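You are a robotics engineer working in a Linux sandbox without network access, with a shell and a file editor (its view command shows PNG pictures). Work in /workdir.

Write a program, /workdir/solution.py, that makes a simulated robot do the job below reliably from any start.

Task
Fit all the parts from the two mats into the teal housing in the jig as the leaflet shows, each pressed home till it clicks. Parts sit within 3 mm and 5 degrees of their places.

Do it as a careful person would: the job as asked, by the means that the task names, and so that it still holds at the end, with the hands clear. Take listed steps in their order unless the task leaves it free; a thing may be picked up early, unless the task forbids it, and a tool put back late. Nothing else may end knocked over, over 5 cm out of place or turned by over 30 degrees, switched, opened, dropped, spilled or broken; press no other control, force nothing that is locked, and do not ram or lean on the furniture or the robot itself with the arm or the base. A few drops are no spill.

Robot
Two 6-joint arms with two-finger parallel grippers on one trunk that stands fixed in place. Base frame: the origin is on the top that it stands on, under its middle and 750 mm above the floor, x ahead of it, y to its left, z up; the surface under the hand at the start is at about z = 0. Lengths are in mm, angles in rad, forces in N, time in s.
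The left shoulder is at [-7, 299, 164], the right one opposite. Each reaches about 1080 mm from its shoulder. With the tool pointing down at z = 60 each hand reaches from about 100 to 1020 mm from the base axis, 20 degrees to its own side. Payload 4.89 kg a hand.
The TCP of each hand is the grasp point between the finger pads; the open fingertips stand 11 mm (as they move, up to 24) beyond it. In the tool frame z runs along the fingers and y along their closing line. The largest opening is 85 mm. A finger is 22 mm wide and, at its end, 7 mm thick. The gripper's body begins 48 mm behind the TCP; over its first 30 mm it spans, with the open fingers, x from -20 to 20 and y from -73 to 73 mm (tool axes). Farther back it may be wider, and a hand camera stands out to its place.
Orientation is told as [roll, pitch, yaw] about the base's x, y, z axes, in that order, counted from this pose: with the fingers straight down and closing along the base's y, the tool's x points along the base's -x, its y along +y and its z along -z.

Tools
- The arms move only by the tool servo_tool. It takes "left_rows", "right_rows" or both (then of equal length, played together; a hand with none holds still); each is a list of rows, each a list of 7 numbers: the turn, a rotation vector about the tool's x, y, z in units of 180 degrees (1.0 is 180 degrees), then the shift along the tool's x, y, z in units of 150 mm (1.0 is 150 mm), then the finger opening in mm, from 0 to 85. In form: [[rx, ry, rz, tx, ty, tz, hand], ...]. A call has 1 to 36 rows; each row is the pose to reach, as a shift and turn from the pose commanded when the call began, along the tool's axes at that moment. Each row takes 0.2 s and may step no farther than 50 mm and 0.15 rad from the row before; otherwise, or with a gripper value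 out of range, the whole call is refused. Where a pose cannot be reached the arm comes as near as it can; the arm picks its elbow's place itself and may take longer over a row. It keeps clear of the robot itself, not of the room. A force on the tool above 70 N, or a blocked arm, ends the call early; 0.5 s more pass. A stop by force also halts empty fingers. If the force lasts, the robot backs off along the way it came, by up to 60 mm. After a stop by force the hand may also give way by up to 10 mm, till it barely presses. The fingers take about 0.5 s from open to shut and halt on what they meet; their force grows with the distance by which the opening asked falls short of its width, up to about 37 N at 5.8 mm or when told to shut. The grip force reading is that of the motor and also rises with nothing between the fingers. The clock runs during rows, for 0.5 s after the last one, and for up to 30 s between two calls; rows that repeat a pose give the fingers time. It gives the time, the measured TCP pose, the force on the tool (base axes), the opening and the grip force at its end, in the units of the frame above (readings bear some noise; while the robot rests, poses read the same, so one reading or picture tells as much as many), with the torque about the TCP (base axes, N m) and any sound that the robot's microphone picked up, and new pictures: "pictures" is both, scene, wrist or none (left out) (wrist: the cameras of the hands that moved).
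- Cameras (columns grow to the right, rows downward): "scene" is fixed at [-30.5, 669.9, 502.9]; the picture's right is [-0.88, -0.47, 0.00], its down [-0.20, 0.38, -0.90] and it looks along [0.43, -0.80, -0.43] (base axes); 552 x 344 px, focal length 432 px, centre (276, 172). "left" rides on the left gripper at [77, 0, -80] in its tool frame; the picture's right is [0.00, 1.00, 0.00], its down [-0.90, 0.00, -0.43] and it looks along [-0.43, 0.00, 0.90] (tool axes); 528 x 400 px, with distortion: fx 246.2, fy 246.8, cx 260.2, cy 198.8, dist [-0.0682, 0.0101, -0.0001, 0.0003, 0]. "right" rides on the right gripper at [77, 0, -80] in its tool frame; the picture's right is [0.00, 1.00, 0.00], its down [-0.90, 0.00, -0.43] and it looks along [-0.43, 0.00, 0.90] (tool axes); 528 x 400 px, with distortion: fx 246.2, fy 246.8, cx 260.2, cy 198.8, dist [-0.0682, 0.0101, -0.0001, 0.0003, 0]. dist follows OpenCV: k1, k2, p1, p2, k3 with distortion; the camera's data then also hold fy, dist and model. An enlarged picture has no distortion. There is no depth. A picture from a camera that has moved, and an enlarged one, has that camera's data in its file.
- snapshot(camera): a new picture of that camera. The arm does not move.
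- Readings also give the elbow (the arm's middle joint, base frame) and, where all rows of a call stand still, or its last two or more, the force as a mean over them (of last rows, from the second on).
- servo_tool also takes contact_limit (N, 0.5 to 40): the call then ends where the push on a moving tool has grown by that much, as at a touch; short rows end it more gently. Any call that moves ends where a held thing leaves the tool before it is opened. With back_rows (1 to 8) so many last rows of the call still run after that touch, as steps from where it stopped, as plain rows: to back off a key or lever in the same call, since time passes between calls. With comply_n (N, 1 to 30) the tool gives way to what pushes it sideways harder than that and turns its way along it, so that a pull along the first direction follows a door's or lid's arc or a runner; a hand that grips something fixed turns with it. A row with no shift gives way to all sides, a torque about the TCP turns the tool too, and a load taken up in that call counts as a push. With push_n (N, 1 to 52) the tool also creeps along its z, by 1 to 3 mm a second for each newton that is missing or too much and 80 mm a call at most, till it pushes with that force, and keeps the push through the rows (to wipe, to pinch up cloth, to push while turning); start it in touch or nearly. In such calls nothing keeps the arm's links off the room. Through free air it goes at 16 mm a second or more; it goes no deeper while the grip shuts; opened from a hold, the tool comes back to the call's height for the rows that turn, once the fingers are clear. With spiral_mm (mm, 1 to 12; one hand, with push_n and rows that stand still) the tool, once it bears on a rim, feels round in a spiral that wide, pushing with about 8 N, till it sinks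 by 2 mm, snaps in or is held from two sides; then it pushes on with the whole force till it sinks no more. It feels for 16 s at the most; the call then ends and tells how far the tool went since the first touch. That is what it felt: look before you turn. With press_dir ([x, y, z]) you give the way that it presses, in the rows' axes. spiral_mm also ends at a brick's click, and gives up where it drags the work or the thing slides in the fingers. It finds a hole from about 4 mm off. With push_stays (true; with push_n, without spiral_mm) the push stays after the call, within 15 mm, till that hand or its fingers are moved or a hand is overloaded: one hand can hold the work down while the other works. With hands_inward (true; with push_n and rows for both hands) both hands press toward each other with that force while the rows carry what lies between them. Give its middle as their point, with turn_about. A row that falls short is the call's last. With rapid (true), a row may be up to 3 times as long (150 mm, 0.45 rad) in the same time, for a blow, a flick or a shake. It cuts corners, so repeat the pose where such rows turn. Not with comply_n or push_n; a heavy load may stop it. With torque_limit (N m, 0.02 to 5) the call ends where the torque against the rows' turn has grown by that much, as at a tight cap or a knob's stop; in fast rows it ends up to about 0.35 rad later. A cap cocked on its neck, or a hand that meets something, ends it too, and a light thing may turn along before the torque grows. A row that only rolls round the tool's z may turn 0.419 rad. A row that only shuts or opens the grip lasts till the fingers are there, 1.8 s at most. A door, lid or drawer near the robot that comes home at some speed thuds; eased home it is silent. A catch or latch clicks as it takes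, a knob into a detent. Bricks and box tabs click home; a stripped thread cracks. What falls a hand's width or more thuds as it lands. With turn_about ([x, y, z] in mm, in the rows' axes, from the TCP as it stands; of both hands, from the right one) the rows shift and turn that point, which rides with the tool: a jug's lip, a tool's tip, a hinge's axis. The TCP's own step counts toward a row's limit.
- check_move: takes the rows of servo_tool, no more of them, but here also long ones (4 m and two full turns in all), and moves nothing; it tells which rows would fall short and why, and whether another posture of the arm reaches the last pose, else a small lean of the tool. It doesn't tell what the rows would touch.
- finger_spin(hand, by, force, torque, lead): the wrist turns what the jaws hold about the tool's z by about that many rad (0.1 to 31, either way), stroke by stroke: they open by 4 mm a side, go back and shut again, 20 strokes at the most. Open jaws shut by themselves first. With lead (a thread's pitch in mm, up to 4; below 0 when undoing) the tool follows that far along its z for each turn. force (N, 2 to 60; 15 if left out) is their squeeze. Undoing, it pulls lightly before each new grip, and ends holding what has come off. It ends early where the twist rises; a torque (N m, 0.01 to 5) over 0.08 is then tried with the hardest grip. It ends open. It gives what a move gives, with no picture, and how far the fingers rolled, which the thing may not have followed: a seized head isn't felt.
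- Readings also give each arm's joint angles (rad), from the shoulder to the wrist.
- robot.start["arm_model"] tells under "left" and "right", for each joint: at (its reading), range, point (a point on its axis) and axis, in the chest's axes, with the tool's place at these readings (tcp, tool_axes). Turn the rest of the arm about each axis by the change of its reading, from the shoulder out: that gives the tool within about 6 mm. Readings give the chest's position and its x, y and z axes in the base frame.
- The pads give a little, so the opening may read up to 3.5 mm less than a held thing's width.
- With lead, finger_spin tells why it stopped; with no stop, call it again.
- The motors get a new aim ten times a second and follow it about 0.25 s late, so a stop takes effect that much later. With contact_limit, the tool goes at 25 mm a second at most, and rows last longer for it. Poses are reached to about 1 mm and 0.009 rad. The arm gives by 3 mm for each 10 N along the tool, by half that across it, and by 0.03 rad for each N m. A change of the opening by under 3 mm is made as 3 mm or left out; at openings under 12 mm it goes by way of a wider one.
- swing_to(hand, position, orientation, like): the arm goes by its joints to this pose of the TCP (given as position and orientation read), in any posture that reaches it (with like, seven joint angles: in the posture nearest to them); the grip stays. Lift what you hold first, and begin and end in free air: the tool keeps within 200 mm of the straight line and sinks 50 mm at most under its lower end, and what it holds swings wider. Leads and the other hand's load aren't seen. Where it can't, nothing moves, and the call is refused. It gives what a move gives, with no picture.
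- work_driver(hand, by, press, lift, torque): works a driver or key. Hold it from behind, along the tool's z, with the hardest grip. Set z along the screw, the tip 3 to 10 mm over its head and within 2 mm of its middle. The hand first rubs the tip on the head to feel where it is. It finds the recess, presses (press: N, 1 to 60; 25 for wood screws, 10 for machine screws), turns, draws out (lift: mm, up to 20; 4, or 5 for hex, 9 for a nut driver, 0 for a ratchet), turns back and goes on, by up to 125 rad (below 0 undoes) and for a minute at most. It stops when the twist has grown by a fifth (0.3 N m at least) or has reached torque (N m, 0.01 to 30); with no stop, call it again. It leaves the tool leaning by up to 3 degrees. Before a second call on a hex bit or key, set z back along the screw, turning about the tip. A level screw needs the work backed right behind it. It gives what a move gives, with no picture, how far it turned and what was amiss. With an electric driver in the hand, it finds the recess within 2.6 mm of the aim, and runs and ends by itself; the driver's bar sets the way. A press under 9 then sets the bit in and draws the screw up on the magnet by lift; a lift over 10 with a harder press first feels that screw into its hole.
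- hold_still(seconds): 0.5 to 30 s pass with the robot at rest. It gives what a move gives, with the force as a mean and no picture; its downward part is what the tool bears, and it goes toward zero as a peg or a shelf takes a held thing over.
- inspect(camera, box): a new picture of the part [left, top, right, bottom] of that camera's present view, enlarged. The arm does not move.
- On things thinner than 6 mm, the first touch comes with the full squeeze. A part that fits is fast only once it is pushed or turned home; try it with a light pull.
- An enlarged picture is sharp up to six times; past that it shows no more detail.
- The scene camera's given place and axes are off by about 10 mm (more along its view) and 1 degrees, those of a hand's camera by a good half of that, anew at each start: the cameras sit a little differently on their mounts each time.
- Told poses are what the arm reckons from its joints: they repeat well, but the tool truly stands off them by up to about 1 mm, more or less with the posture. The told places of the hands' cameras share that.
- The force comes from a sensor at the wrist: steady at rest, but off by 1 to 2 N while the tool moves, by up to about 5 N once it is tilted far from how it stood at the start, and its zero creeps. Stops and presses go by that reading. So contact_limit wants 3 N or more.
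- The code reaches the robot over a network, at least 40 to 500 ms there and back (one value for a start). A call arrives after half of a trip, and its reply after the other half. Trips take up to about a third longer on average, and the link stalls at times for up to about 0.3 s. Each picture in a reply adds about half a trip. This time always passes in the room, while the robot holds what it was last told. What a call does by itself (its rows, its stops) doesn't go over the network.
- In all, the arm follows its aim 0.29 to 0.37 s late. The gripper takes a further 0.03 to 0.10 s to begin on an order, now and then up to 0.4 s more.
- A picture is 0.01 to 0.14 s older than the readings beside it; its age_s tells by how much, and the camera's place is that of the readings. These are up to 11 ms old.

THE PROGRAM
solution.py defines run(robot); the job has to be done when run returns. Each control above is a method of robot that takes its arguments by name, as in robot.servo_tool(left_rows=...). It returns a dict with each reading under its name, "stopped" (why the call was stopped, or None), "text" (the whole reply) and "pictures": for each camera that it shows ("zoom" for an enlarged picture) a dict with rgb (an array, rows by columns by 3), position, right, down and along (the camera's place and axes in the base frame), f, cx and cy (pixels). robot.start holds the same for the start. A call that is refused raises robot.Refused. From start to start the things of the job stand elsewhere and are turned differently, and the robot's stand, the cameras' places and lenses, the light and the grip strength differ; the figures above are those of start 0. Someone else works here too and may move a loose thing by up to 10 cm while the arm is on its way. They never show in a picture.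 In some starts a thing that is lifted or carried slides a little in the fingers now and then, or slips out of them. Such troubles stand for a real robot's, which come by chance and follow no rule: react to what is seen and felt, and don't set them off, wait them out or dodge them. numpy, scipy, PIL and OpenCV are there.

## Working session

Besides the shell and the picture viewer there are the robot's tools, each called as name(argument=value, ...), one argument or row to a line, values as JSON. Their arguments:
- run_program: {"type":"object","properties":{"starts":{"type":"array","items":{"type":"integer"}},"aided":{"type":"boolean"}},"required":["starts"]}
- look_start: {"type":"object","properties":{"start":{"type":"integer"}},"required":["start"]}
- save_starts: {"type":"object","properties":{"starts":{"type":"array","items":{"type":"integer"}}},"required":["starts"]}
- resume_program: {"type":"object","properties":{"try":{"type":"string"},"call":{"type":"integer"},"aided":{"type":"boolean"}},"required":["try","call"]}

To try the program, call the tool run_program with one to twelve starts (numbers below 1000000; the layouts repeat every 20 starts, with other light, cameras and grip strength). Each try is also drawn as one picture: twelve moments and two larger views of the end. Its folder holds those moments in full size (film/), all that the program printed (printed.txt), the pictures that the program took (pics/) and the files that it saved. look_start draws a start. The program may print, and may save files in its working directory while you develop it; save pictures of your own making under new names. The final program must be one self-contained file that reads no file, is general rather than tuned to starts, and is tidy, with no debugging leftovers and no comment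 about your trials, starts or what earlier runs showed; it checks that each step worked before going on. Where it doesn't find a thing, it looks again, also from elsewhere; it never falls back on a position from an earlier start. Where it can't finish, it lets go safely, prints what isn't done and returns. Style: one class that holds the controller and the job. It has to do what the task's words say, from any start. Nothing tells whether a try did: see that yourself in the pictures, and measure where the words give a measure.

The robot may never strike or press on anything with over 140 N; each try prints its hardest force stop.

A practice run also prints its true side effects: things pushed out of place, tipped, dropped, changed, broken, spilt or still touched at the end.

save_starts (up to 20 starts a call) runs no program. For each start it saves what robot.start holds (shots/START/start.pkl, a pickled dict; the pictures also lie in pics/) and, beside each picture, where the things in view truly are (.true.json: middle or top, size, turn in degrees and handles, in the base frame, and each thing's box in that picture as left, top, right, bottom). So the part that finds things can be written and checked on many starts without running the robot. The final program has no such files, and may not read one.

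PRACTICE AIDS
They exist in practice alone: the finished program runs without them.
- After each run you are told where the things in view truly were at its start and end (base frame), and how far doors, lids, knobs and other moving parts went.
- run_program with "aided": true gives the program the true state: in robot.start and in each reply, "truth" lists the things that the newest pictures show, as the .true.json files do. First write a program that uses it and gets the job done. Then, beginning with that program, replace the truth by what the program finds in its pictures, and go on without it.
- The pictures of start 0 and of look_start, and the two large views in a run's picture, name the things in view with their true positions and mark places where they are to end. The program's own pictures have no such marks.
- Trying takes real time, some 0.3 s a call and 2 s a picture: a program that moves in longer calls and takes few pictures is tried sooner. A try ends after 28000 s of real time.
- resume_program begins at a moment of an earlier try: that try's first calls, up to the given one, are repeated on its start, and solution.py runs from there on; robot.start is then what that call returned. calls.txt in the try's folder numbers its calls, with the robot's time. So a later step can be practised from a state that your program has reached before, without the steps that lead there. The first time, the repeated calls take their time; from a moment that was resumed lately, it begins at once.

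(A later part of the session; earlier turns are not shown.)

```bash
cd /workdir && cat -n src/30_motion.py
```

```text
     1	    # ------------------------------------------------------------------ motion
     2	
     3	    def tool(self, hand):
     4	        turn = Rotation.from_euler('xyz', self.reading[hand + '_orientation']).as_rotvec()
     5	        return self.pose(self.reading[hand + '_position'], turn) @ DOWN
     6	
     7	    def upright(self, position, yaw, pitch=0.0):
     8	        return self.pose(position, (0, 0, yaw)) @ self.pose(turn=(0, pitch, 0)) @ DOWN
     9	
    10	    def at_height(self, pose, height):
    11	        return self.raised(pose, height - pose[2, 3])
    12	
    13	    def base(self, hand):
    14	        return np.array(self.robot.start['arm_model'][hand]['point'][0][:2])
    15	
    16	    def wrist(self, hand, pose):
    17	        """The bearing of the arm for a tool pose, and the hand's twist against that bearing."""
    18	        x, y = pose[:2, 3] - self.base(hand)
    19	        offset = np.arcsin(min(1.0, WRIST_OFFSET / np.hypot(x, y)))
    20	        bearing = np.arctan2(y, x) + (offset if hand == 'left' else -offset)
    21	        return bearing, (self.heading(pose @ DOWN) - bearing + np.pi) % (2 * np.pi) - np.pi
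    22	
    23	    def path(self, hand, goals, stride, swing):
    24	        """Poses through the goals, arcing round the arm's base and turning as the wrist can."""
    25	        poses, base = [self.aims[hand]], complex(*self.base(hand))
    26	        for goal in goals:
    27	            start = poses[-1]
    28	            yaw = sum(self.wrist(hand, goal)) - sum(self.wrist(hand, start))
    29	            tilt = self.turn_of(goal @ np.linalg.inv(start @ self.pose(turn=(0, 0, -yaw))))
    30	            first, last = (complex(*pose[:2, 3]) - base for pose in (start, goal))
    31	            arc, rise = np.log(last) - np.log(first), goal[2, 3] - start[2, 3]
    32	            length = np.hypot(abs(arc) * max(abs(first), abs(last)), rise)
    33	            count = int(np.ceil(max(length / stride, (abs(yaw) + np.linalg.norm(tilt)) / swing, 1)))
    34	            for share in np.arange(1, count + 1) / count:
    35	                pose = self.pose(turn=tilt * share) @ start @ self.pose(turn=(0, 0, -yaw * share))
    36	                spot = base + first * np.exp(arc * share)
    37	                pose[:3, 3] = spot.real, spot.imag, start[2, 3] + rise * share
    38	                poses.append(pose)
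    39	        return poses[1:]
    40	
    41	    def rows(self, hand, poses, opening):
    42	        steps = [np.linalg.inv(self.aims[hand]) @ pose for pose in poses]
    43	        return {hand + '_rows': [[*(self.turn_of(step) / np.pi).tolist(),
    44	                                  *(step[:3, 3] / 150).tolist(), float(opening)] for step in steps]}
    45	
    46	    def hard_way(self, hand, pose):
    47	        """The level direction in which the arm runs out of reach soonest."""
    48	        outward = np.append(pose[:2, 3] - self.base(hand), 0)
    49	        radius = np.linalg.norm(outward)
    50	        return outward / radius * np.sign(radius - np.mean(REACH))
    51	
    52	    def move(self, hand, *goals, opening=None, stride=45, swing=0.14, pause=0, **limits):
    53	        """Servo through the goals; tells whether the hand got there without being stopped."""
    54	        if opening is not None:
    55	            self.openings[hand] = float(np.clip(opening, 0, 85))
    56	        poses = self.path(hand, goals or [self.aims[hand]], stride, swing)
    57	        poses += poses[-1:] * pause
    58	        for first in range(0, len(poses), 36):
    59	            piece = poses[first:first + 36]
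    60	            self.reading = self.robot.servo_tool(**self.rows(hand, piece, self.openings[hand]),
    61	                                                 **limits)
    62	            self.dbg_move(hand, piece)  #DBG
    63	            self.clicked |= 'snap' in self.reading.get('heard', '')
    64	            miss = np.linalg.inv(piece[-1]) @ self.tool(hand)
    65	            shift, turn = miss[:3, 3], self.turn_of(miss)
    66	            off = max(np.linalg.norm(shift) / 1.3, np.linalg.norm(turn) / 0.012)
    67	            share = 1 if off > 1 or self.reading['stopped'] else 0.2
    68	            self.aims[hand] = piece[-1] @ self.pose(share * shift, share * turn)
    69	            if self.reading['stopped'] or off > 4:
    70	                return False
    71	        return True
    72	
    73	    def lift(self, hand, height, **options):
    74	        return self.move(hand, self.raised(self.aims[hand], height), **options)
    75	
    76	    def route(self, hand, goals, detour):
    77	        """Waypoints that lead through the goals at travelling height, swerving off the bases."""
    78	        waypoints = []
    79	        for leg in zip([self.aims[hand], *goals], goals):
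    80	            start, end = (self.at_height(pose, max(TRAVEL, pose[2, 3])) for pose in leg)
    81	            swerve = [self.pose((detour, 0, detour / 2)) @ pose for pose in (start, end) if detour]
    82	            waypoints += [pose for pose in (start, *swerve, end)
    83	                          if all(np.abs(pose - other).max() > 2 for other in leg)] + [leg[1]]
    84	        return waypoints
    85	
    86	    def plan(self, hand, *goals):
    87	        """A route that the arm can follow with room to spare and clear of the leaflet, or None."""
    88	        harder = [self.pose(10 * self.hard_way(hand, goal) - (0, 0, 12)) @ goal for goal in goals]
    89	        for detour in (0, 120):
    90	            route = self.route(hand, goals, detour)
    91	            outline = np.vstack([self.carry(pose, HAND_OUTLINE) for pose in route])
    92	            if self.jig is not None and max(outline @ (1, 0, -0.4)) > self.jig[0, 3] + LEAFLET_GAP:
    93	                continue
    94	            poses = self.path(hand, self.route(hand, harder, detour), 400, 1.2)
    95	            with suppress(self.robot.Refused):
    96	                reply = self.robot.check_move(**self.rows(hand, poses, self.openings[hand]))
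    97	                if 'fall short' not in reply['text']:
    98	                    return route
    99	        return None
   100	
   101	    def travel(self, hand, goals, **options):
   102	        """Go to the first of these goals that can be reached; gives its index, or None."""
   103	        for index, goal in enumerate(goals):
   104	            route = self.plan(hand, goal)
   105	            if route:
   106	                return index if self.move(hand, *route, pause=1, **options) else None
   107	        return None
   108	
   109	    def approach(self, hand, goal, pivot, **options):
   110	        """Travel to a goal, leaning the tool about a pivot if the arm can't get there otherwise."""
   111	        axis = np.cross(self.hard_way(hand, goal), (0, 0, 1))
   112	        for lean in (0, 0.15, 0.3, 0.45):
   113	            leaned = self.pose(pivot + (0, 0, 70 * lean), lean * axis) @ self.pose(-pivot) @ goal
   114	            if self.reachable(hand, *self.route(hand, leaned)):
   115	                return self.travel(hand, leaned, **options)
   116	        return False
   117	
   118	    def tucked(self, hand, swing):
   119	        """A high pose close to the arm's own axis, swung outward from straight ahead."""
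   120	        side = 1 if hand == 'left' else -1
   121	        turn = self.pose((*self.base(hand), 0), (0, 0, side * swing))
   122	        return turn @ self.upright((140, -side * WRIST_OFFSET, 680), 0)
   123	
   124	    def park(self, hand):
   125	        """Swing an arm round to the back, which also takes its shoulder out of the way."""
   126	        if hand not in self.parked:
   127	            self.lift(hand, max(0, 180 - self.aims[hand][2, 3]))
   128	            self.move(hand, self.tucked(hand, 0), self.tucked(hand, 2.85), swing=0.135)
   129	            self.parked.add(hand)
   130	
   131	    def use(self, hand):
   132	        """Make this the working hand and put the other one out of its way."""
   133	        self.park(HANDS[hand == 'left'])
   134	        if hand in self.parked:
   135	            self.move(hand, self.tucked(hand, 0), swing=0.135)
   136	            self.parked.remove(hand)
   137	
   138	    def settle(self, hand, goal, tolerance):
   139	        """Come down on a goal again and again until the fingertips stand right on it.
   140	
   141	        The joints stop anywhere within their resolution, so each new approach is a new chance.
   142	        """
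   143	        tips = (0, 0, self.tip(self.openings[hand]))
   144	        x, y = goal[:2, 3] - self.base(hand)
   145	        across = np.array([-y, x, 0]) / np.hypot(x, y)
   146	        for attempt in range(16):
   147	            error = self.carry(self.tool(hand), tips) - self.carry(goal, tips)
   148	            slack = 1 + attempt / 12
   149	            if np.linalg.norm(error[:2]) < tolerance * slack and abs(error[2]) < 0.35 * slack:
   150	                break
   151	            aim = self.pose(-0.3 * error) @ self.aims[hand]
   152	            hops = [self.raised(aim, 3 + attempt % 3)]
   153	            if abs(error @ across) > 0.7 * tolerance:
   154	                above = self.raised(aim, 9)
   155	                hops = [above, self.pose((2 + attempt % 3) * across) @ above, above, above]
   156	            if not self.move(hand, *hops, aim, stride=5):
   157	                return False
   158	        self.dbg('   settle', attempt, error)  #DBG
   159	        return True
   160	
   161	    def force(self, hand):
   162	        return self.reading[hand + '_contact_force'][2]
   163	
   164	    def viewpoint(self, hand, point, height, pitch=0.0, slant=0.08, yaw=None, **options):
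   165	        """Move the camera to about straight above a point; tells whether that could be done."""
   166	        first = self.heading(self.aims[hand] @ DOWN) if yaw is None else yaw
   167	        for yaw in first + np.pi / 4 * np.array([0, 1, -1, 2, -2, 3, -3, 4]):
   168	            camera = self.upright((0, 0, 0), yaw, pitch) @ self.mounts[hand]
   169	            sight = height * np.array([slant * np.cos(yaw), slant * np.sin(yaw), -1])
   170	            goal = self.upright(point - sight - camera[:3, 3], yaw, pitch)
   171	            if self.reachable(hand, *self.route(hand, goal)):
   172	                return self.travel(hand, goal, **options)
   173	        return False
   174	
   175	    # --------------------------------------------------------------- clearance
   176	
   177	    @staticmethod
   178	    def tip(opening):
   179	        return float(np.interp(opening, *TIP_REACH))
   180	
   181	    def finger_points(self, *openings):
   182	        """Points on the lower end of both fingers, in the tool's frame."""
   183	        pad = [(x, y, 0) for x in np.linspace(-11, 11, 15) for y in np.linspace(0, 7, 6)]
   184	        flanks = [(x, y, -z) for x in (-11, 11) for y in (0, 3.5, 7) for z in (2, 4, 7, 10)]
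   185	        back = [(x, y, -6.5) for x in np.linspace(-8, 8, 9) for y in (9, 11, 13)]
   186	        return np.vstack([(np.array(pad + flanks + back) + (0, opening / 2, self.tip(opening)))
   187	                          * (1, side, 1) for opening in openings for side in (1, -1)])
   188	
   189	    @staticmethod
   190	    def stamp(relief, shape, top):
   191	        x, y, length, width, corner = shape
   192	        ticks = np.arange(len(relief)) / RELIEF_SCALE - RELIEF_SPAN
   193	        dx = np.maximum(np.abs(ticks - x) - length / 2 + corner, 0)
   194	        dy = np.maximum(np.abs(ticks - y) - width / 2 + corner, 0)
   195	        relief[np.hypot(dx[:, None], dy) <= corner] = top
   196	
   197	    def stamp_part(self, relief, part):
   198	        x, y, top = part.home[:3, 3]
   199	        self.stamp(relief, (x, y, *part.size[:2], 0), top)
   200	        for dx, dy, length, width, _, _, height in part.marks:
   201	            if height > 1:
   202	                self.stamp(relief, (x + dx, y + dy, length, width, 0), top + height)
   203	
   204	    @staticmethod
   205	    def padded(relief, margin):
   206	        cells = 2 * int(margin * RELIEF_SCALE) + 1
   207	        return cv2.dilate(relief, cv2.getStructuringElement(cv2.MORPH_ELLIPSE, (cells, cells)))
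   208	
   209	    @staticmethod
   210	    def clearance(relief, points):
   211	        """How far the lowest of these points, in the housing's frame, is above the relief."""
   212	        cells = np.rint((points[:, :2] + RELIEF_SPAN) * RELIEF_SCALE).astype(int)
   213	        return (points[:, 2] - relief[tuple(cells.clip(0, len(relief) - 1).T)]).min()
   214	
   215	    def drop_height(self, part, grasp, width, relief):
   216	        """How far above its home a held part must stay for the fingers to open freely."""
   217	        fingers = self.finger_points(width - 1, width + 6)
   218	        free = self.clearance(relief, self.carry(part.home @ grasp, fingers))
   219	        return max(0.7 - free, REST_HEIGHT + 0.7)
   220	
   221	    def grips(self, part, lying):
   222	        """Ways to hold a part that lies thus in the housing's frame, and to let it go at home.
   223	
   224	        Each is a cost, the tool's pose in the part's frame and the grip's width.
   225	        """
   226	        relief, options = self.padded(self.relief, 1.0), []
   227	        for quarter, offset, pitch in product(range(4), (0, 2, -2, 4, -4, 6, -6), PITCHES):
   228	            width, length = part.size[1 - quarter % 2], part.size[quarter % 2]
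   229	            if width > 78 or pitch and offset:
   230	                continue
   231	            grasp = (self.upright((0, 0, -GRIP_DEPTH), quarter * np.pi / 2, pitch)
   232	                     @ self.pose((6 * np.sign(pitch) - offset, 0, -self.tip(width))))
   233	            cost = (self.drop_height(part, grasp, width, relief) + 0.15 * abs(offset)
   234	                    + 0.02 * width + 0.03 * max(0, length - 22) + 20 * abs(pitch))
   235	            if self.over_jig(lying):
   236	                fingers = self.carry(lying @ grasp, self.finger_points(width + 1, width + 5))
   237	                cost += 10 * max(0, -self.clearance(relief, fingers))
   238	            options.append((cost, grasp, width))
   239	        return options
   240	
   241	    @staticmethod
   242	    def over_jig(lying):
   243	        return np.all(2 * np.abs(lying[:2, 3]) < JIG_PLATE[2:4])
   244	
   245	    def pokes(self, part, lying, openings=(0,)):
   246	        """Ways to put the fingertips on a part and on nothing else, where it lies and at home.
   247	
   248	        Each is a cost, the tool's pose in the part's frame and the opening.
   249	        """
   250	        others, own = self.padded(self.relief, 1.0) + 0.4, np.zeros_like(self.relief)
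   251	        self.stamp_part(own, part)
   252	        others[own > 0] = 0
   253	        own = self.padded(own, 1.0)
   254	        shifts = sorted((shift for shift in product(range(-4, 5), repeat=2)
   255	                         if np.all(np.abs(shift) <= part.size[:2] / 5)), key=np.linalg.norm)
   256	        options = []
   257	        for opening, quarter, pitch in product(openings, range(4), PITCHES):
   258	            if opening and (pitch or opening > part.size[1 - quarter % 2] - 10):
   259	                continue
   260	            fingers = self.finger_points(opening)
   261	            turned = self.upright((0, 0, 0), quarter * np.pi / 2, pitch)
   262	            turned = turned @ self.pose((11 * np.sign(pitch), 0, -self.tip(opening)))
   263	            for shift in shifts:
   264	                poke = self.pose((*shift, 0)) @ turned
   265	                if all(self.clearance(relief, self.carry(pose @ poke, fingers)) > -0.05 for
   266	                       relief, pose in ((others, part.home), (own, part.home), (others, lying))):
   267	                    cost = 10 * abs(pitch) + 0.6 * np.linalg.norm(shift) - 0.1 * opening
   268	                    options.append((cost, poke, opening))
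   269	                    break
   270	        return options
```

```bash
cd /workdir && cat -n src/40_job.py
```

```text
     1	    # ------------------------------------------------------- finding the bench
     2	
     3	    def overview(self, hand, y):
     4	        """A wide picture of the table in front of the robot, around this y."""
     5	        self.use(hand)
     6	        point = np.array([280, y, 0])
     7	        if not self.viewpoint(hand, point, 430, 0.15, yaw=0, opening=85):
     8	            return None
     9	        return self.photo(hand, point + self.corners((800, 1000)))
    10	
    11	    def find_jig(self):
    12	        """The rough pose of the housing."""
    13	        edges = np.vstack([self.rim(JIG_PLATE, (1, 1, 1)), self.mark_edges('black', JIG_MARKS)])
    14	        middle = np.mean([self.aims[hand][1, 3] for hand in HANDS])
    15	        for y in middle + np.array([0, 300, -300, 600, -600]):
    16	            hand = 'left' if y > -100 else 'right'
    17	            view = self.overview(hand, y)
    18	            if view is None:
    19	                continue
    20	            plane = self.pose((300, y, HOUSING_FLOOR))
    21	            score, jig = self.search(edges, view, plane, 230, np.pi / 2, finest=0.5)[0]
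    22	            self.dbg('jig', score, jig[:3, 3], self.heading(jig))  #DBG
    23	            if score > 0.45 and self.viewpoint(hand, jig[:3, 3], 260, 0.3, yaw=0):
    24	                view = self.photo(hand, self.carry(jig, self.corners(HOUSING, 35)))
    25	                planes = [self.raised(jig, rise) @ self.pose(turn=(0, 0, turn))
    26	                          for rise in (-12, -4, 4, 12) for turn in (0, np.pi)]
    27	                pose, share = self.locate(self.housing_edges(), view, planes, 35, 0.08,
    28	                                          (9, 9, 9, 0.02, 0.02, 0.05))
    29	                self.dbg('housing', share, pose[:3, 3], self.heading(pose))  #DBG
    30	                if share > 0.6:
    31	                    return self.at_height(self.level(pose), HOUSING_FLOOR)
    32	        return None
    33	
    34	    def calibrate(self, hand, rough):
    35	        """Find where this hand's camera truly sits and where the hand feels the housing."""
    36	        self.use(hand)
    37	        edges, matches, yaws = self.housing_edges(), [], set()
    38	        for quarter, pitch, ahead, height in ((0, 0.44, 35, 100), (0, 0, 0, 65), (1, 0, 0, 52),
    39	                                              (1, 0, 70, 52), (0, 0, 55, 75), (-1, 0, 70, 52),
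    40	                                              (-1, 0, 0, 52)):
    41	            yaw = self.wrist(hand, rough @ DOWN)[1]
    42	            yaw = (quarter - round(yaw / np.pi * 2)) * np.pi / 2
    43	            goal = rough @ self.pose(turn=(0, 0, yaw)) @ self.upright((ahead, 0, height), 0, pitch)
    44	            if not self.approach(hand, goal, goal[:3, 3] - (0, 0, height), opening=85):
    45	                continue
    46	            view = self.photo(hand, self.carry(rough, self.corners(HOUSING, 14)))
    47	            planes = [self.raised(rough, rise) for rise in range(-21, 22, 3)]
    48	            pose, share = self.locate(edges, view, planes, 35, 0.05, (9, 9, 9, 0.03, 0.03, 0.03))
    49	            self.dbg('  cal', hand, quarter, share, pose[:3, 3])  #DBG
    50	            if share > 0.6:
    51	                matches.append(self.match(edges, view, pose, 2))
    52	                yaws.add(quarter)
    53	        if len(matches) < 3 or len(yaws) < 2:
    54	            return
    55	
    56	        def adjust(floor, doubt):
    57	            def residuals(state):
    58	                slips = state[13:].reshape(-1, 3)
    59	                misfits = [self.misfit(match, rough @ self.pose(state[7:10] + slip, state[10:13]),
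    60	                                       state[:7]) for match, slip in zip(matches, slips)]
    61	                priors = [*(30 * slips.ravel()), 3000 * state[6], (state[9] - floor) / doubt]
    62	                return np.concatenate(misfits + [priors])
    63	
    64	            state = np.zeros(13 + 3 * len(matches))
    65	            for tolerances in ((1e3, 1e3, 30), (10, 3, 3)):
    66	                state = self.solve(residuals, state, tolerances)
    67	            self.offsets[hand] = state[:7]
    68	            self.housings[hand] = rough @ self.pose(state[7:10], state[10:13])
    69	            self.dbg('  offsets', state[:3], state[3:7] * 1000, self.housings[hand][:3, 3], state[10:13] * 1000, np.median(np.abs(residuals(state))), np.abs(state[13:]).max())  #DBG
    70	
    71	        adjust(0, 1.0)
    72	        floor = self.feel_floor(hand)
    73	        if floor is not None:
    74	            adjust(floor - rough[2, 3], 0.003)
    75	
    76	    def feel_floor(self, hand):
    77	        """Touch the housing's floor in its largest pocket; gives its height."""
    78	        def fingertips():
    79	            return self.carry(self.tool(hand), self.finger_points(0))[:, 2].min()
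    80	
    81	        pocket = max(self.parts, key=lambda part: part.size[:2].prod())
    82	        point = self.carry(self.housings[hand], pocket.place)
    83	        goal = self.upright(point + (0, 0, self.tip(0) + 12), self.heading(self.aims[hand] @ DOWN))
    84	        if not self.approach(hand, goal, point + (0, 0, 12), opening=0):
    85	            return None
    86	        self.lift(hand, point[2] + 4 - fingertips(), stride=5)
    87	        self.lift(hand, -8, stride=0.4, contact_limit=4)
    88	        self.dbg('  touch', self.tool(hand), fingertips(), self.force(hand))  #DBG
    89	        floor = fingertips() if self.reading['stopped'] else None
    90	        self.lift(hand, 30)
    91	        return floor
    92	
    93	    def scan(self, point):
    94	        """Detailed pictures of the table around a point, to look for parts in; one or none."""
    95	        point = np.array([*point[:2], SUPPORTS[0]])
    96	        for hand in self.hands_for(point):
    97	            self.use(hand)
    98	            if self.viewpoint(hand, point, 420, 0.1, yaw=0, opening=85):
    99	                view = self.stitch([self.photo(hand, point + shift + self.corners((180, 210)))
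   100	                                    for shift in self.corners((170, 200))])
   101	                view.point = point
   102	                self.dbg_scan(view)  #DBG
   103	                return [view]
   104	        return []
   105	
   106	    def scan_mats(self):
   107	        """Find the blue mats beside the housing and scan each of them."""
   108	        y = self.jig[1, 3]
   109	        for side in (1, -1):
   110	            plane = self.pose((280, y + 230 * side, SUPPORTS[1]))
   111	            view = self.overview(self.hands_for(plane[:3, 3])[0], plane[1, 3])
   112	            if view is not None:
   113	                image, covered = self.flatten(view, plane, 120, 0.5)
   114	                blue = covered & (image[..., 2] > 1.6 * image[..., 0] + 10)
   115	                _, _, stats, middles = cv2.connectedComponentsWithStats(blue.astype(np.uint8))
   116	                if len(stats) > 1:
   117	                    middle = middles[1 + stats[1:, cv2.CC_STAT_AREA].argmax()]
   118	                    plane = plane @ self.pose((*(2 * (middle - 120)), 0))
   119	            self.dbg('mat', plane[:3, 3])  #DBG
   120	            self.mats += self.scan(plane[:3, 3])
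   121	
   122	    def hands_for(self, *points):
   123	        """The calibrated hands, the one that reaches these points most easily first."""
   124	        def strain(hand):
   125	            radii = np.array([np.linalg.norm(point[:2] - self.base(hand)) for point in points])
   126	            return np.abs(radii - radii.clip(*REACH)).sum(), radii[0]
   127	
   128	        return sorted(self.housings, key=strain)
   129	
   130	    # ----------------------------------------------------------- finding parts
   131	
   132	    def look_at(self, hand, part, guess, heights, extent, sweep, needed):
   133	        """Locate a part from close above, or on a slant if glare leaves a doubt; else None."""
   134	        height = max(TRAVEL + 80 - guess[2, 3], 1.6 * np.linalg.norm(part.size[:2]) + 19)
   135	        planes = [self.at_height(guess, top) for top in heights]
   136	        for slant in (0.08, 0.4):
   137	            if not self.viewpoint(hand, guess[:3, 3], height, slant=slant):
   138	                break
   139	            view = self.photo(hand, self.carry(guess, self.corners(part.size, 0.8 * extent)))
   140	            pose, share = self.locate(part.edges, view, planes, extent, sweep,
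   141	                                      (3, 3, 0.7, 0.02, 0.02, 0.1))
   142	            self.dbg_look('  look', part, view, pose, share)  #DBG
   143	            if share > needed:
   144	                return Record(hand=hand, pose=pose, view=view)
   145	            if share < needed - 0.25:
   146	                break
   147	        return None
   148	
   149	    def find_in(self, part, scans):
   150	        """Look for a part in scans and check the likeliest places from close up."""
   151	        peaks = [peak for view in scans for peak in self.search(
   152	            part.edges, view, self.pose(view.point + (0, 0, part.size[2])), 190, np.pi, 5, 2.2)]
   153	        peaks.sort(key=lambda peak: -peak[0])
   154	        self.dbg('  peaks', *['%.2f(%d,%d)' % (s, *p[:2, 3]) for s, p in peaks[:4]])  #DBG
   155	        for score, guess in peaks[:5]:
   156	            if score < max(0.4, 0.75 * peaks[0][0]):
   157	                break
   158	            if part.last_seen is None:
   159	                part.last_seen = guess[:3, 3]
   160	            hands = self.hands_for(guess[:3, 3], self.carry(self.jig, part.place))
   161	            hand = min(hands, key=part.failures.count)
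   162	            self.use(hand)
   163	            heights = np.add((*SUPPORTS, 16, 20), part.size[2])
   164	            found = self.look_at(hand, part, guess, heights, 12, 0.25, 0.78)
   165	            if found:
   166	                part.last_seen = found.pose[:3, 3]
   167	                return found
   168	        return None
   169	
   170	    def find(self, part):
   171	        """Look for a part in the mats' scans, then in new ones, first where it was last seen."""
   172	        found = self.find_in(part, self.mats) if part.last_seen is None else None
   173	        middle = self.jig[:3, 3]
   174	        places = [part.last_seen, *(mat.point for mat in self.mats), middle]
   175	        places += [middle + (x, y, 0) for y in (130, -130, 330, -330) for x in (-150, 60)]
   176	        for place in places:
   177	            if not found and place is not None:
   178	                found = self.find_in(part, self.scan(place))
   179	        return found
   180	
   181	    # ---------------------------------------------------------- handling parts
   182	
   183	    def choose_grip(self, part, found):
   184	        """The best grip with which the hand gets to the part and to its home, or None."""
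   185	        hand, pose = found.hand, self.level(found.pose)
   186	        home = self.housings[hand] @ part.home
   187	
   188	        def effort(option):
   189	            twist = max(abs(self.wrist(hand, frame @ option[1])[1]) for frame in (pose, home))
   190	            return (option[0] + 0.1 * twist + 10 * (twist > 2.9)
   191	                    + 3 * part.failures.count(option[2]))
   192	
   193	        lying = np.linalg.inv(self.housings[hand]) @ pose
   194	        for _, grasp, width in sorted(self.grips(part, lying), key=effort):
   195	            above = self.at_height(pose @ grasp, TRAVEL)
   196	            if self.reachable(hand, above, pose @ grasp, above,
   197	                              self.at_height(home @ grasp, TRAVEL), home @ grasp):
   198	                return Record(hand=hand, grasp=grasp, width=width)
   199	        part.failures.append(hand)
   200	        return None
   201	
   202	    def look_again(self, part, found):
   203	        """Take a second, slanting look at a part, which tells its height; gives its pose."""
   204	        hand, pose = found.hand, self.level(found.pose)
   205	        first = self.eye(found.view)[0][:3, 3] - pose[:3, 3]
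   206	        planes = [self.pose(first / first[2] * rise) @ pose for rise in np.arange(-10, 11, 2)
   207	                  if -3 < pose[2, 3] + rise - part.size[2] < 25]
   208	        view = self.photo(hand, np.vstack([self.carry(plane, self.corners(part.size, 3))
   209	                                           for plane in planes]))
   210	        seen, share = self.locate(part.edges, view, planes, 2.5, 0.03,
   211	                                  (1, 1, 0.3, 0.01, 0.01, 0.02))
   212	        self.dbg_look('  again', part, view, seen, share)  #DBG
   213	        if share < 0.6:
   214	            return None
   215	        second = self.eye(view)[0][:3, 3] - seen[:3, 3]
   216	        rays = np.c_[first / first[2], second / second[2]]
   217	        _, rise = np.linalg.lstsq(rays * (-1, 1), pose[:3, 3] - seen[:3, 3], rcond=None)[0]
   218	        doubt = 0.3 / max(np.linalg.norm(rays[:, 0] - rays[:, 1]), 0.02)
   219	        floor = self.housings[hand][2, 3] - HOUSING_FLOOR
   220	        gap = min(np.add(SUPPORTS, floor + part.size[2] - seen[2, 3] - rise), key=abs)
   221	        self.dbg('  support', seen[2, 3] + rise - part.size[2], gap, doubt)  #DBG
   222	        self.dbg_raw = self.pose(rays[:, 1] * rise) @ seen, share  #DBG
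   223	        if abs(gap) < 3.5 * doubt:
   224	            rise += gap * doubt ** 2 / (doubt ** 2 + 0.16)
   225	        return self.pose(rays[:, 1] * rise) @ self.level(seen)
   226	
   227	    def pick(self, part, found):
   228	        """Take a part up; tells whether it is in the hand."""
   229	        hand, held = found.hand, self.choose_grip(part, found)
   230	        if not held:
   231	            return False
   232	        width = held.width
   233	        self.travel(hand, self.at_height(self.level(found.pose) @ held.grasp, TRAVEL),
   234	                    opening=width + 8)
   235	        pose = self.look_again(part, found)
   236	        if pose is None:
   237	            return False
   238	        goal = pose @ held.grasp
   239	        self.dbg('  grasp', held.grasp @ DOWN, width)  #DBG
   240	        self.move(hand, self.raised(goal, 9))
   241	        if self.move(hand, goal, stride=2, contact_limit=4):
   242	            self.settle(hand, goal, 0.4)
   243	        held.grasp = np.linalg.inv(pose) @ self.tool(hand)
   244	        self.dbg('  short by', self.tool(hand)[2, 3] - goal[2, 3], self.force(hand))  #DBG
   245	        if self.tool(hand)[2, 3] - goal[2, 3] < GRIP_DEPTH + 1 - min(part.size[2], 2.5):
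   246	            self.move(hand, opening=width + 2)
   247	            self.move(hand, opening=width - 4.5, pause=2)
   248	            self.dbg('  grip', self.reading[hand + '_opening'], self.reading[hand + '_gripper_force'], self.reading[hand + '_contact_force'])  #DBG
   249	            self.held = held
   250	        self.lift(hand, 12, stride=4)
   251	        if not self.holding():
   252	            part.failures.append(width)
   253	            self.let_go()
   254	        return self.held is not None
   255	
   256	    def holding(self):
   257	        held = self.held
   258	        return (held is not None and abs(self.reading[held.hand + '_opening'] - held.width) < 3.2
   259	                and self.reading[held.hand + '_gripper_force'] > 8)
   260	
   261	    def let_go(self):
   262	        """Open the hand; whatever it still holds is first lowered on to what lies below."""
   263	        if self.held is not None:
   264	            hand = self.held.hand
   265	            if self.holding():
   266	                self.lift(hand, self.tip(self.held.width) - self.aims[hand][2, 3], stride=2,
   267	                          contact_limit=4)
   268	            self.move(hand, opening=self.held.width + 5, pause=2)
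   269	            self.held = None
   270	
   271	    def look_in_hand(self, part, held):
   272	        """Measure how the part sits between the fingers; tells whether it was seen."""
   273	        hand = held.hand
   274	        expected = self.tool(hand) @ np.linalg.inv(held.grasp)
   275	        view = self.photo(hand, self.carry(expected, self.corners(part.size, 5)))
   276	        expected = view.tool @ np.linalg.inv(held.grasp)
   277	        spread = (0.4, 0.4, 0.3, 0.02, 0.02, 0.02)
   278	        pose, _ = self.locate(part.edges, view, [expected], 6, 0.1, spread)
   279	        pose, share = self.refine(part.edges, [view], pose, spread, expected)
   280	        self.dbg_look('  inhand', part, view, pose, share, expected)  #DBG
   281	        if share > 0.5:
   282	            held.grasp = np.linalg.inv(pose) @ view.tool
   283	        return share > 0.5
   284	
   285	    def set_down(self, part):
   286	        """Carry the held part over its place and let it go just above; tells whether it did."""
   287	        held, hand = self.held, self.held.hand
   288	        home = self.housings[hand] @ part.home
   289	        relief = self.padded(self.relief, 1.0)
   290	
   291	        def goal(rise):
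   292	            height = self.drop_height(part, held.grasp, held.width, relief)
   293	            return self.raised(home, height + rise) @ held.grasp
   294	
   295	        arrived = self.travel(hand, goal(9), stride=25) and self.holding()
   296	        if arrived:
   297	            self.look_in_hand(part, held)
   298	            self.move(hand, goal(9))
   299	            self.move(hand, goal(0), stride=2, contact_limit=5)
   300	            self.dbg('  lower', self.drop_height(part, held.grasp, held.width, relief), self.reading['stopped'])  #DBG
   301	            if self.holding():
   302	                self.settle(hand, goal(0), 0.25)
   303	            self.dbg('  release', np.linalg.inv(home) @ self.tool(hand) @ np.linalg.inv(held.grasp), self.reading[hand + '_contact_force'])  #DBG
   304	            self.move(hand, opening=held.width + 5, pause=2)
   305	            self.held = None
   306	        self.let_go()
   307	        part.last_seen = self.tool(hand)[:3, 3]
   308	        return arrived
   309	
   310	    def look_in_housing(self, hand, part):
   311	        """Locate a part at or near its place, with its error and its corners' worst miss."""
   312	        home = self.housings[hand] @ part.home
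   313	        rest = self.raised(home, REST_HEIGHT)
   314	        found = self.look_at(hand, part, rest, [rest[2, 3]], 9, 0.3, 0.6)
   315	        if found:
   316	            found.error = np.linalg.inv(home) @ found.pose
   317	            corners = self.corners(part.size)
   318	            found.miss = np.hypot(*(self.carry(found.error, corners) - corners).T[:2]).max()
   319	            self.dbg('  lies', found.error, 'miss', found.miss)  #DBG
   320	        return found
   321	
   322	    def hover(self, hand, pose, options):
   323	        """Bring the fingertips over a part by the easiest poke; gives the tool's goal on it."""
   324	        twist = self.wrist(hand, self.aims[hand])[1]
   325	        for _, poke, opening in sorted(options, key=lambda option: option[0] + 0.1 * abs(
   326	                self.wrist(hand, pose @ option[1])[1] - twist)):
   327	            goal = pose @ poke
   328	            if self.reachable(hand, *self.route(hand, goal)):
   329	                self.dbg('  poke', poke[:3, 3], self.lean(poke), opening)  #DBG
   330	                return goal if self.travel(hand, self.raised(goal, 12), opening=opening) else None
   331	        return None
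   332	
   333	    def slide(self, part, found, wiggle):
   334	        """Slide a part that lies askew into its place under the lightly pressing fingertips."""
   335	        hand, pose = found.hand, self.level(found.pose)
   336	        home = self.housings[hand] @ part.home
   337	        goal = self.hover(hand, pose, self.pokes(part, part.home @ self.level(found.error),
   338	                                                 openings=(0, 12, 24, 36)))
   339	        if goal is None:
   340	            return
   341	        self.move(hand, self.raised(goal, 2 + 12 * self.lean(found.pose)), stride=3, contact_limit=4)
   342	        self.move(hand, pause=4, push_n=3)
   343	        start = np.linalg.inv(pose) @ self.aims[hand]
   344	        home = self.at_height(self.level(home), pose[2, 3])
   345	        ring = [(np.cos(angle), np.sin(angle), 0) for angle in np.arange(7) * np.pi / 3]
   346	        sway = 2 / np.linalg.norm(part.size[:2])
   347	        shifts = [self.pose(wiggle * np.array(step), (0, 0, wiggle * sway * (-1) ** index))
   348	                  for index, step in enumerate(ring if wiggle else [])]
   349	        self.move(hand, *(home @ shift @ start for shift in (np.eye(4), *shifts, np.eye(4))),
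   350	                  stride=1.5, swing=0.02, pause=1, push_n=3)
   351	        self.dbg('  slid', np.linalg.inv(home @ start) @ self.tool(hand), np.array(self.reading[hand + '_contact_force']), self.reading.get('heard', ''))  #DBG
   352	        self.lift(hand, 15, stride=4)
   353	
   354	    def press(self, hand, part):
   355	        """Press on a part with the shut fingers until it clicks or the force gets too high."""
   356	        goal = self.hover(hand, self.housings[hand] @ part.home, self.pokes(part, part.home))
   357	        if goal is None:
   358	            return
   359	        above = self.raised(goal, REST_HEIGHT + 2.5)
   360	        self.move(hand, above, stride=3)
   361	        self.settle(hand, above, 0.5)
   362	        idle = self.force(hand)
   363	        trace = []  #DBG
   364	        for _ in range(14):
   365	            self.lift(hand, -1.5, stride=0.75)
   366	            trace.append('%.1f:%.0f%s' % (self.tool(hand)[2, 3] - goal[2, 3], self.force(hand) - idle, self.reading.get('heard', '')))  #DBG
   367	            if self.clicked or self.force(hand) - idle > 27:
   368	                break
   369	        self.dbg('  press', *trace, 'c%d' % self.robot.calls)  #DBG
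   370	        self.lift(hand, 25, stride=5)
   371	
   372	    def seat(self, hand, part):
   373	        """Set right a part that lies at its place and press it; tells whether it is home."""
   374	        tolerance, wiggle = 1.4, 0
   375	        for _ in range(9):
   376	            found = self.look_in_housing(hand, part)
   377	            if not found or self.clicked and found.miss < 3:
   378	                break
   379	            self.clicked = False
   380	            if found.miss > tolerance or wiggle:
   381	                self.slide(part, found, wiggle)
   382	                tolerance += 0.3
   383	                if not wiggle:
   384	                    continue
   385	            if not self.clicked:
   386	                self.press(hand, part)
   387	            wiggle = 1.0
   388	        return self.clicked
   389	
   390	    def fit(self, part):
   391	        """Bring a part home, starting over from wherever it lies after a mishap."""
   392	        self.clicked = False
   393	        for _ in range(6):
   394	            found = self.find(part)
   395	            if not found:
   396	                return False
   397	            error = np.linalg.inv(self.housings[found.hand] @ part.home) @ found.pose
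   398	            near = np.linalg.norm(error[:2, 3]) < 8 and abs(self.heading(error)) < 0.25
   399	            if near and 'seat' not in part.failures[-1:] or (
   400	                    self.pick(part, found) and self.set_down(part)):
   401	                if self.seat(found.hand, part):
   402	                    return True
   403	                part.failures.append('seat')
   404	        return False
   405	
   406	    def prepare(self):
   407	        """Find the housing and the mats; tells whether a hand can work there."""
   408	        self.jig = self.find_jig()
   409	        if self.jig is not None:
   410	            for hand in sorted(HANDS, key=lambda hand: hand in self.parked):
   411	                self.calibrate(hand, self.jig)
   412	        if self.housings:
   413	            self.scan_mats()
   414	            self.dbg_state()  #DBG
   415	        return bool(self.housings)
   416	
   417	    def run(self):
   418	        try:
   419	            for part in self.parts if self.prepare() else []:
   420	                self.dbg('==', part.name, self.reading['clock'], 'c%d' % self.robot.calls)  #DBG
   421	                if not self.fit(part):
   422	                    self.dbg('RESULT', part.name, False)  #DBG
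   423	                    self.stamp_part(self.relief, part)  #DBG
   424	                    continue  #DBG
   425	                    break
   426	                self.dbg('RESULT', part.name, True)  #DBG
   427	                self.fitted.append(part.name)
   428	                self.stamp_part(self.relief, part)
   429	        except self.robot.Refused as refusal:
   430	            print('The robot refused a move:', refusal)
   431	        self.let_go()
   432	        for hand in HANDS:
   433	            self.park(hand)
   434	        missing = [part.name for part in self.parts if part.name not in self.fitted]
   435	        print('Not fitted: ' + ', '.join(missing) if missing else 'All parts clicked home.')
```

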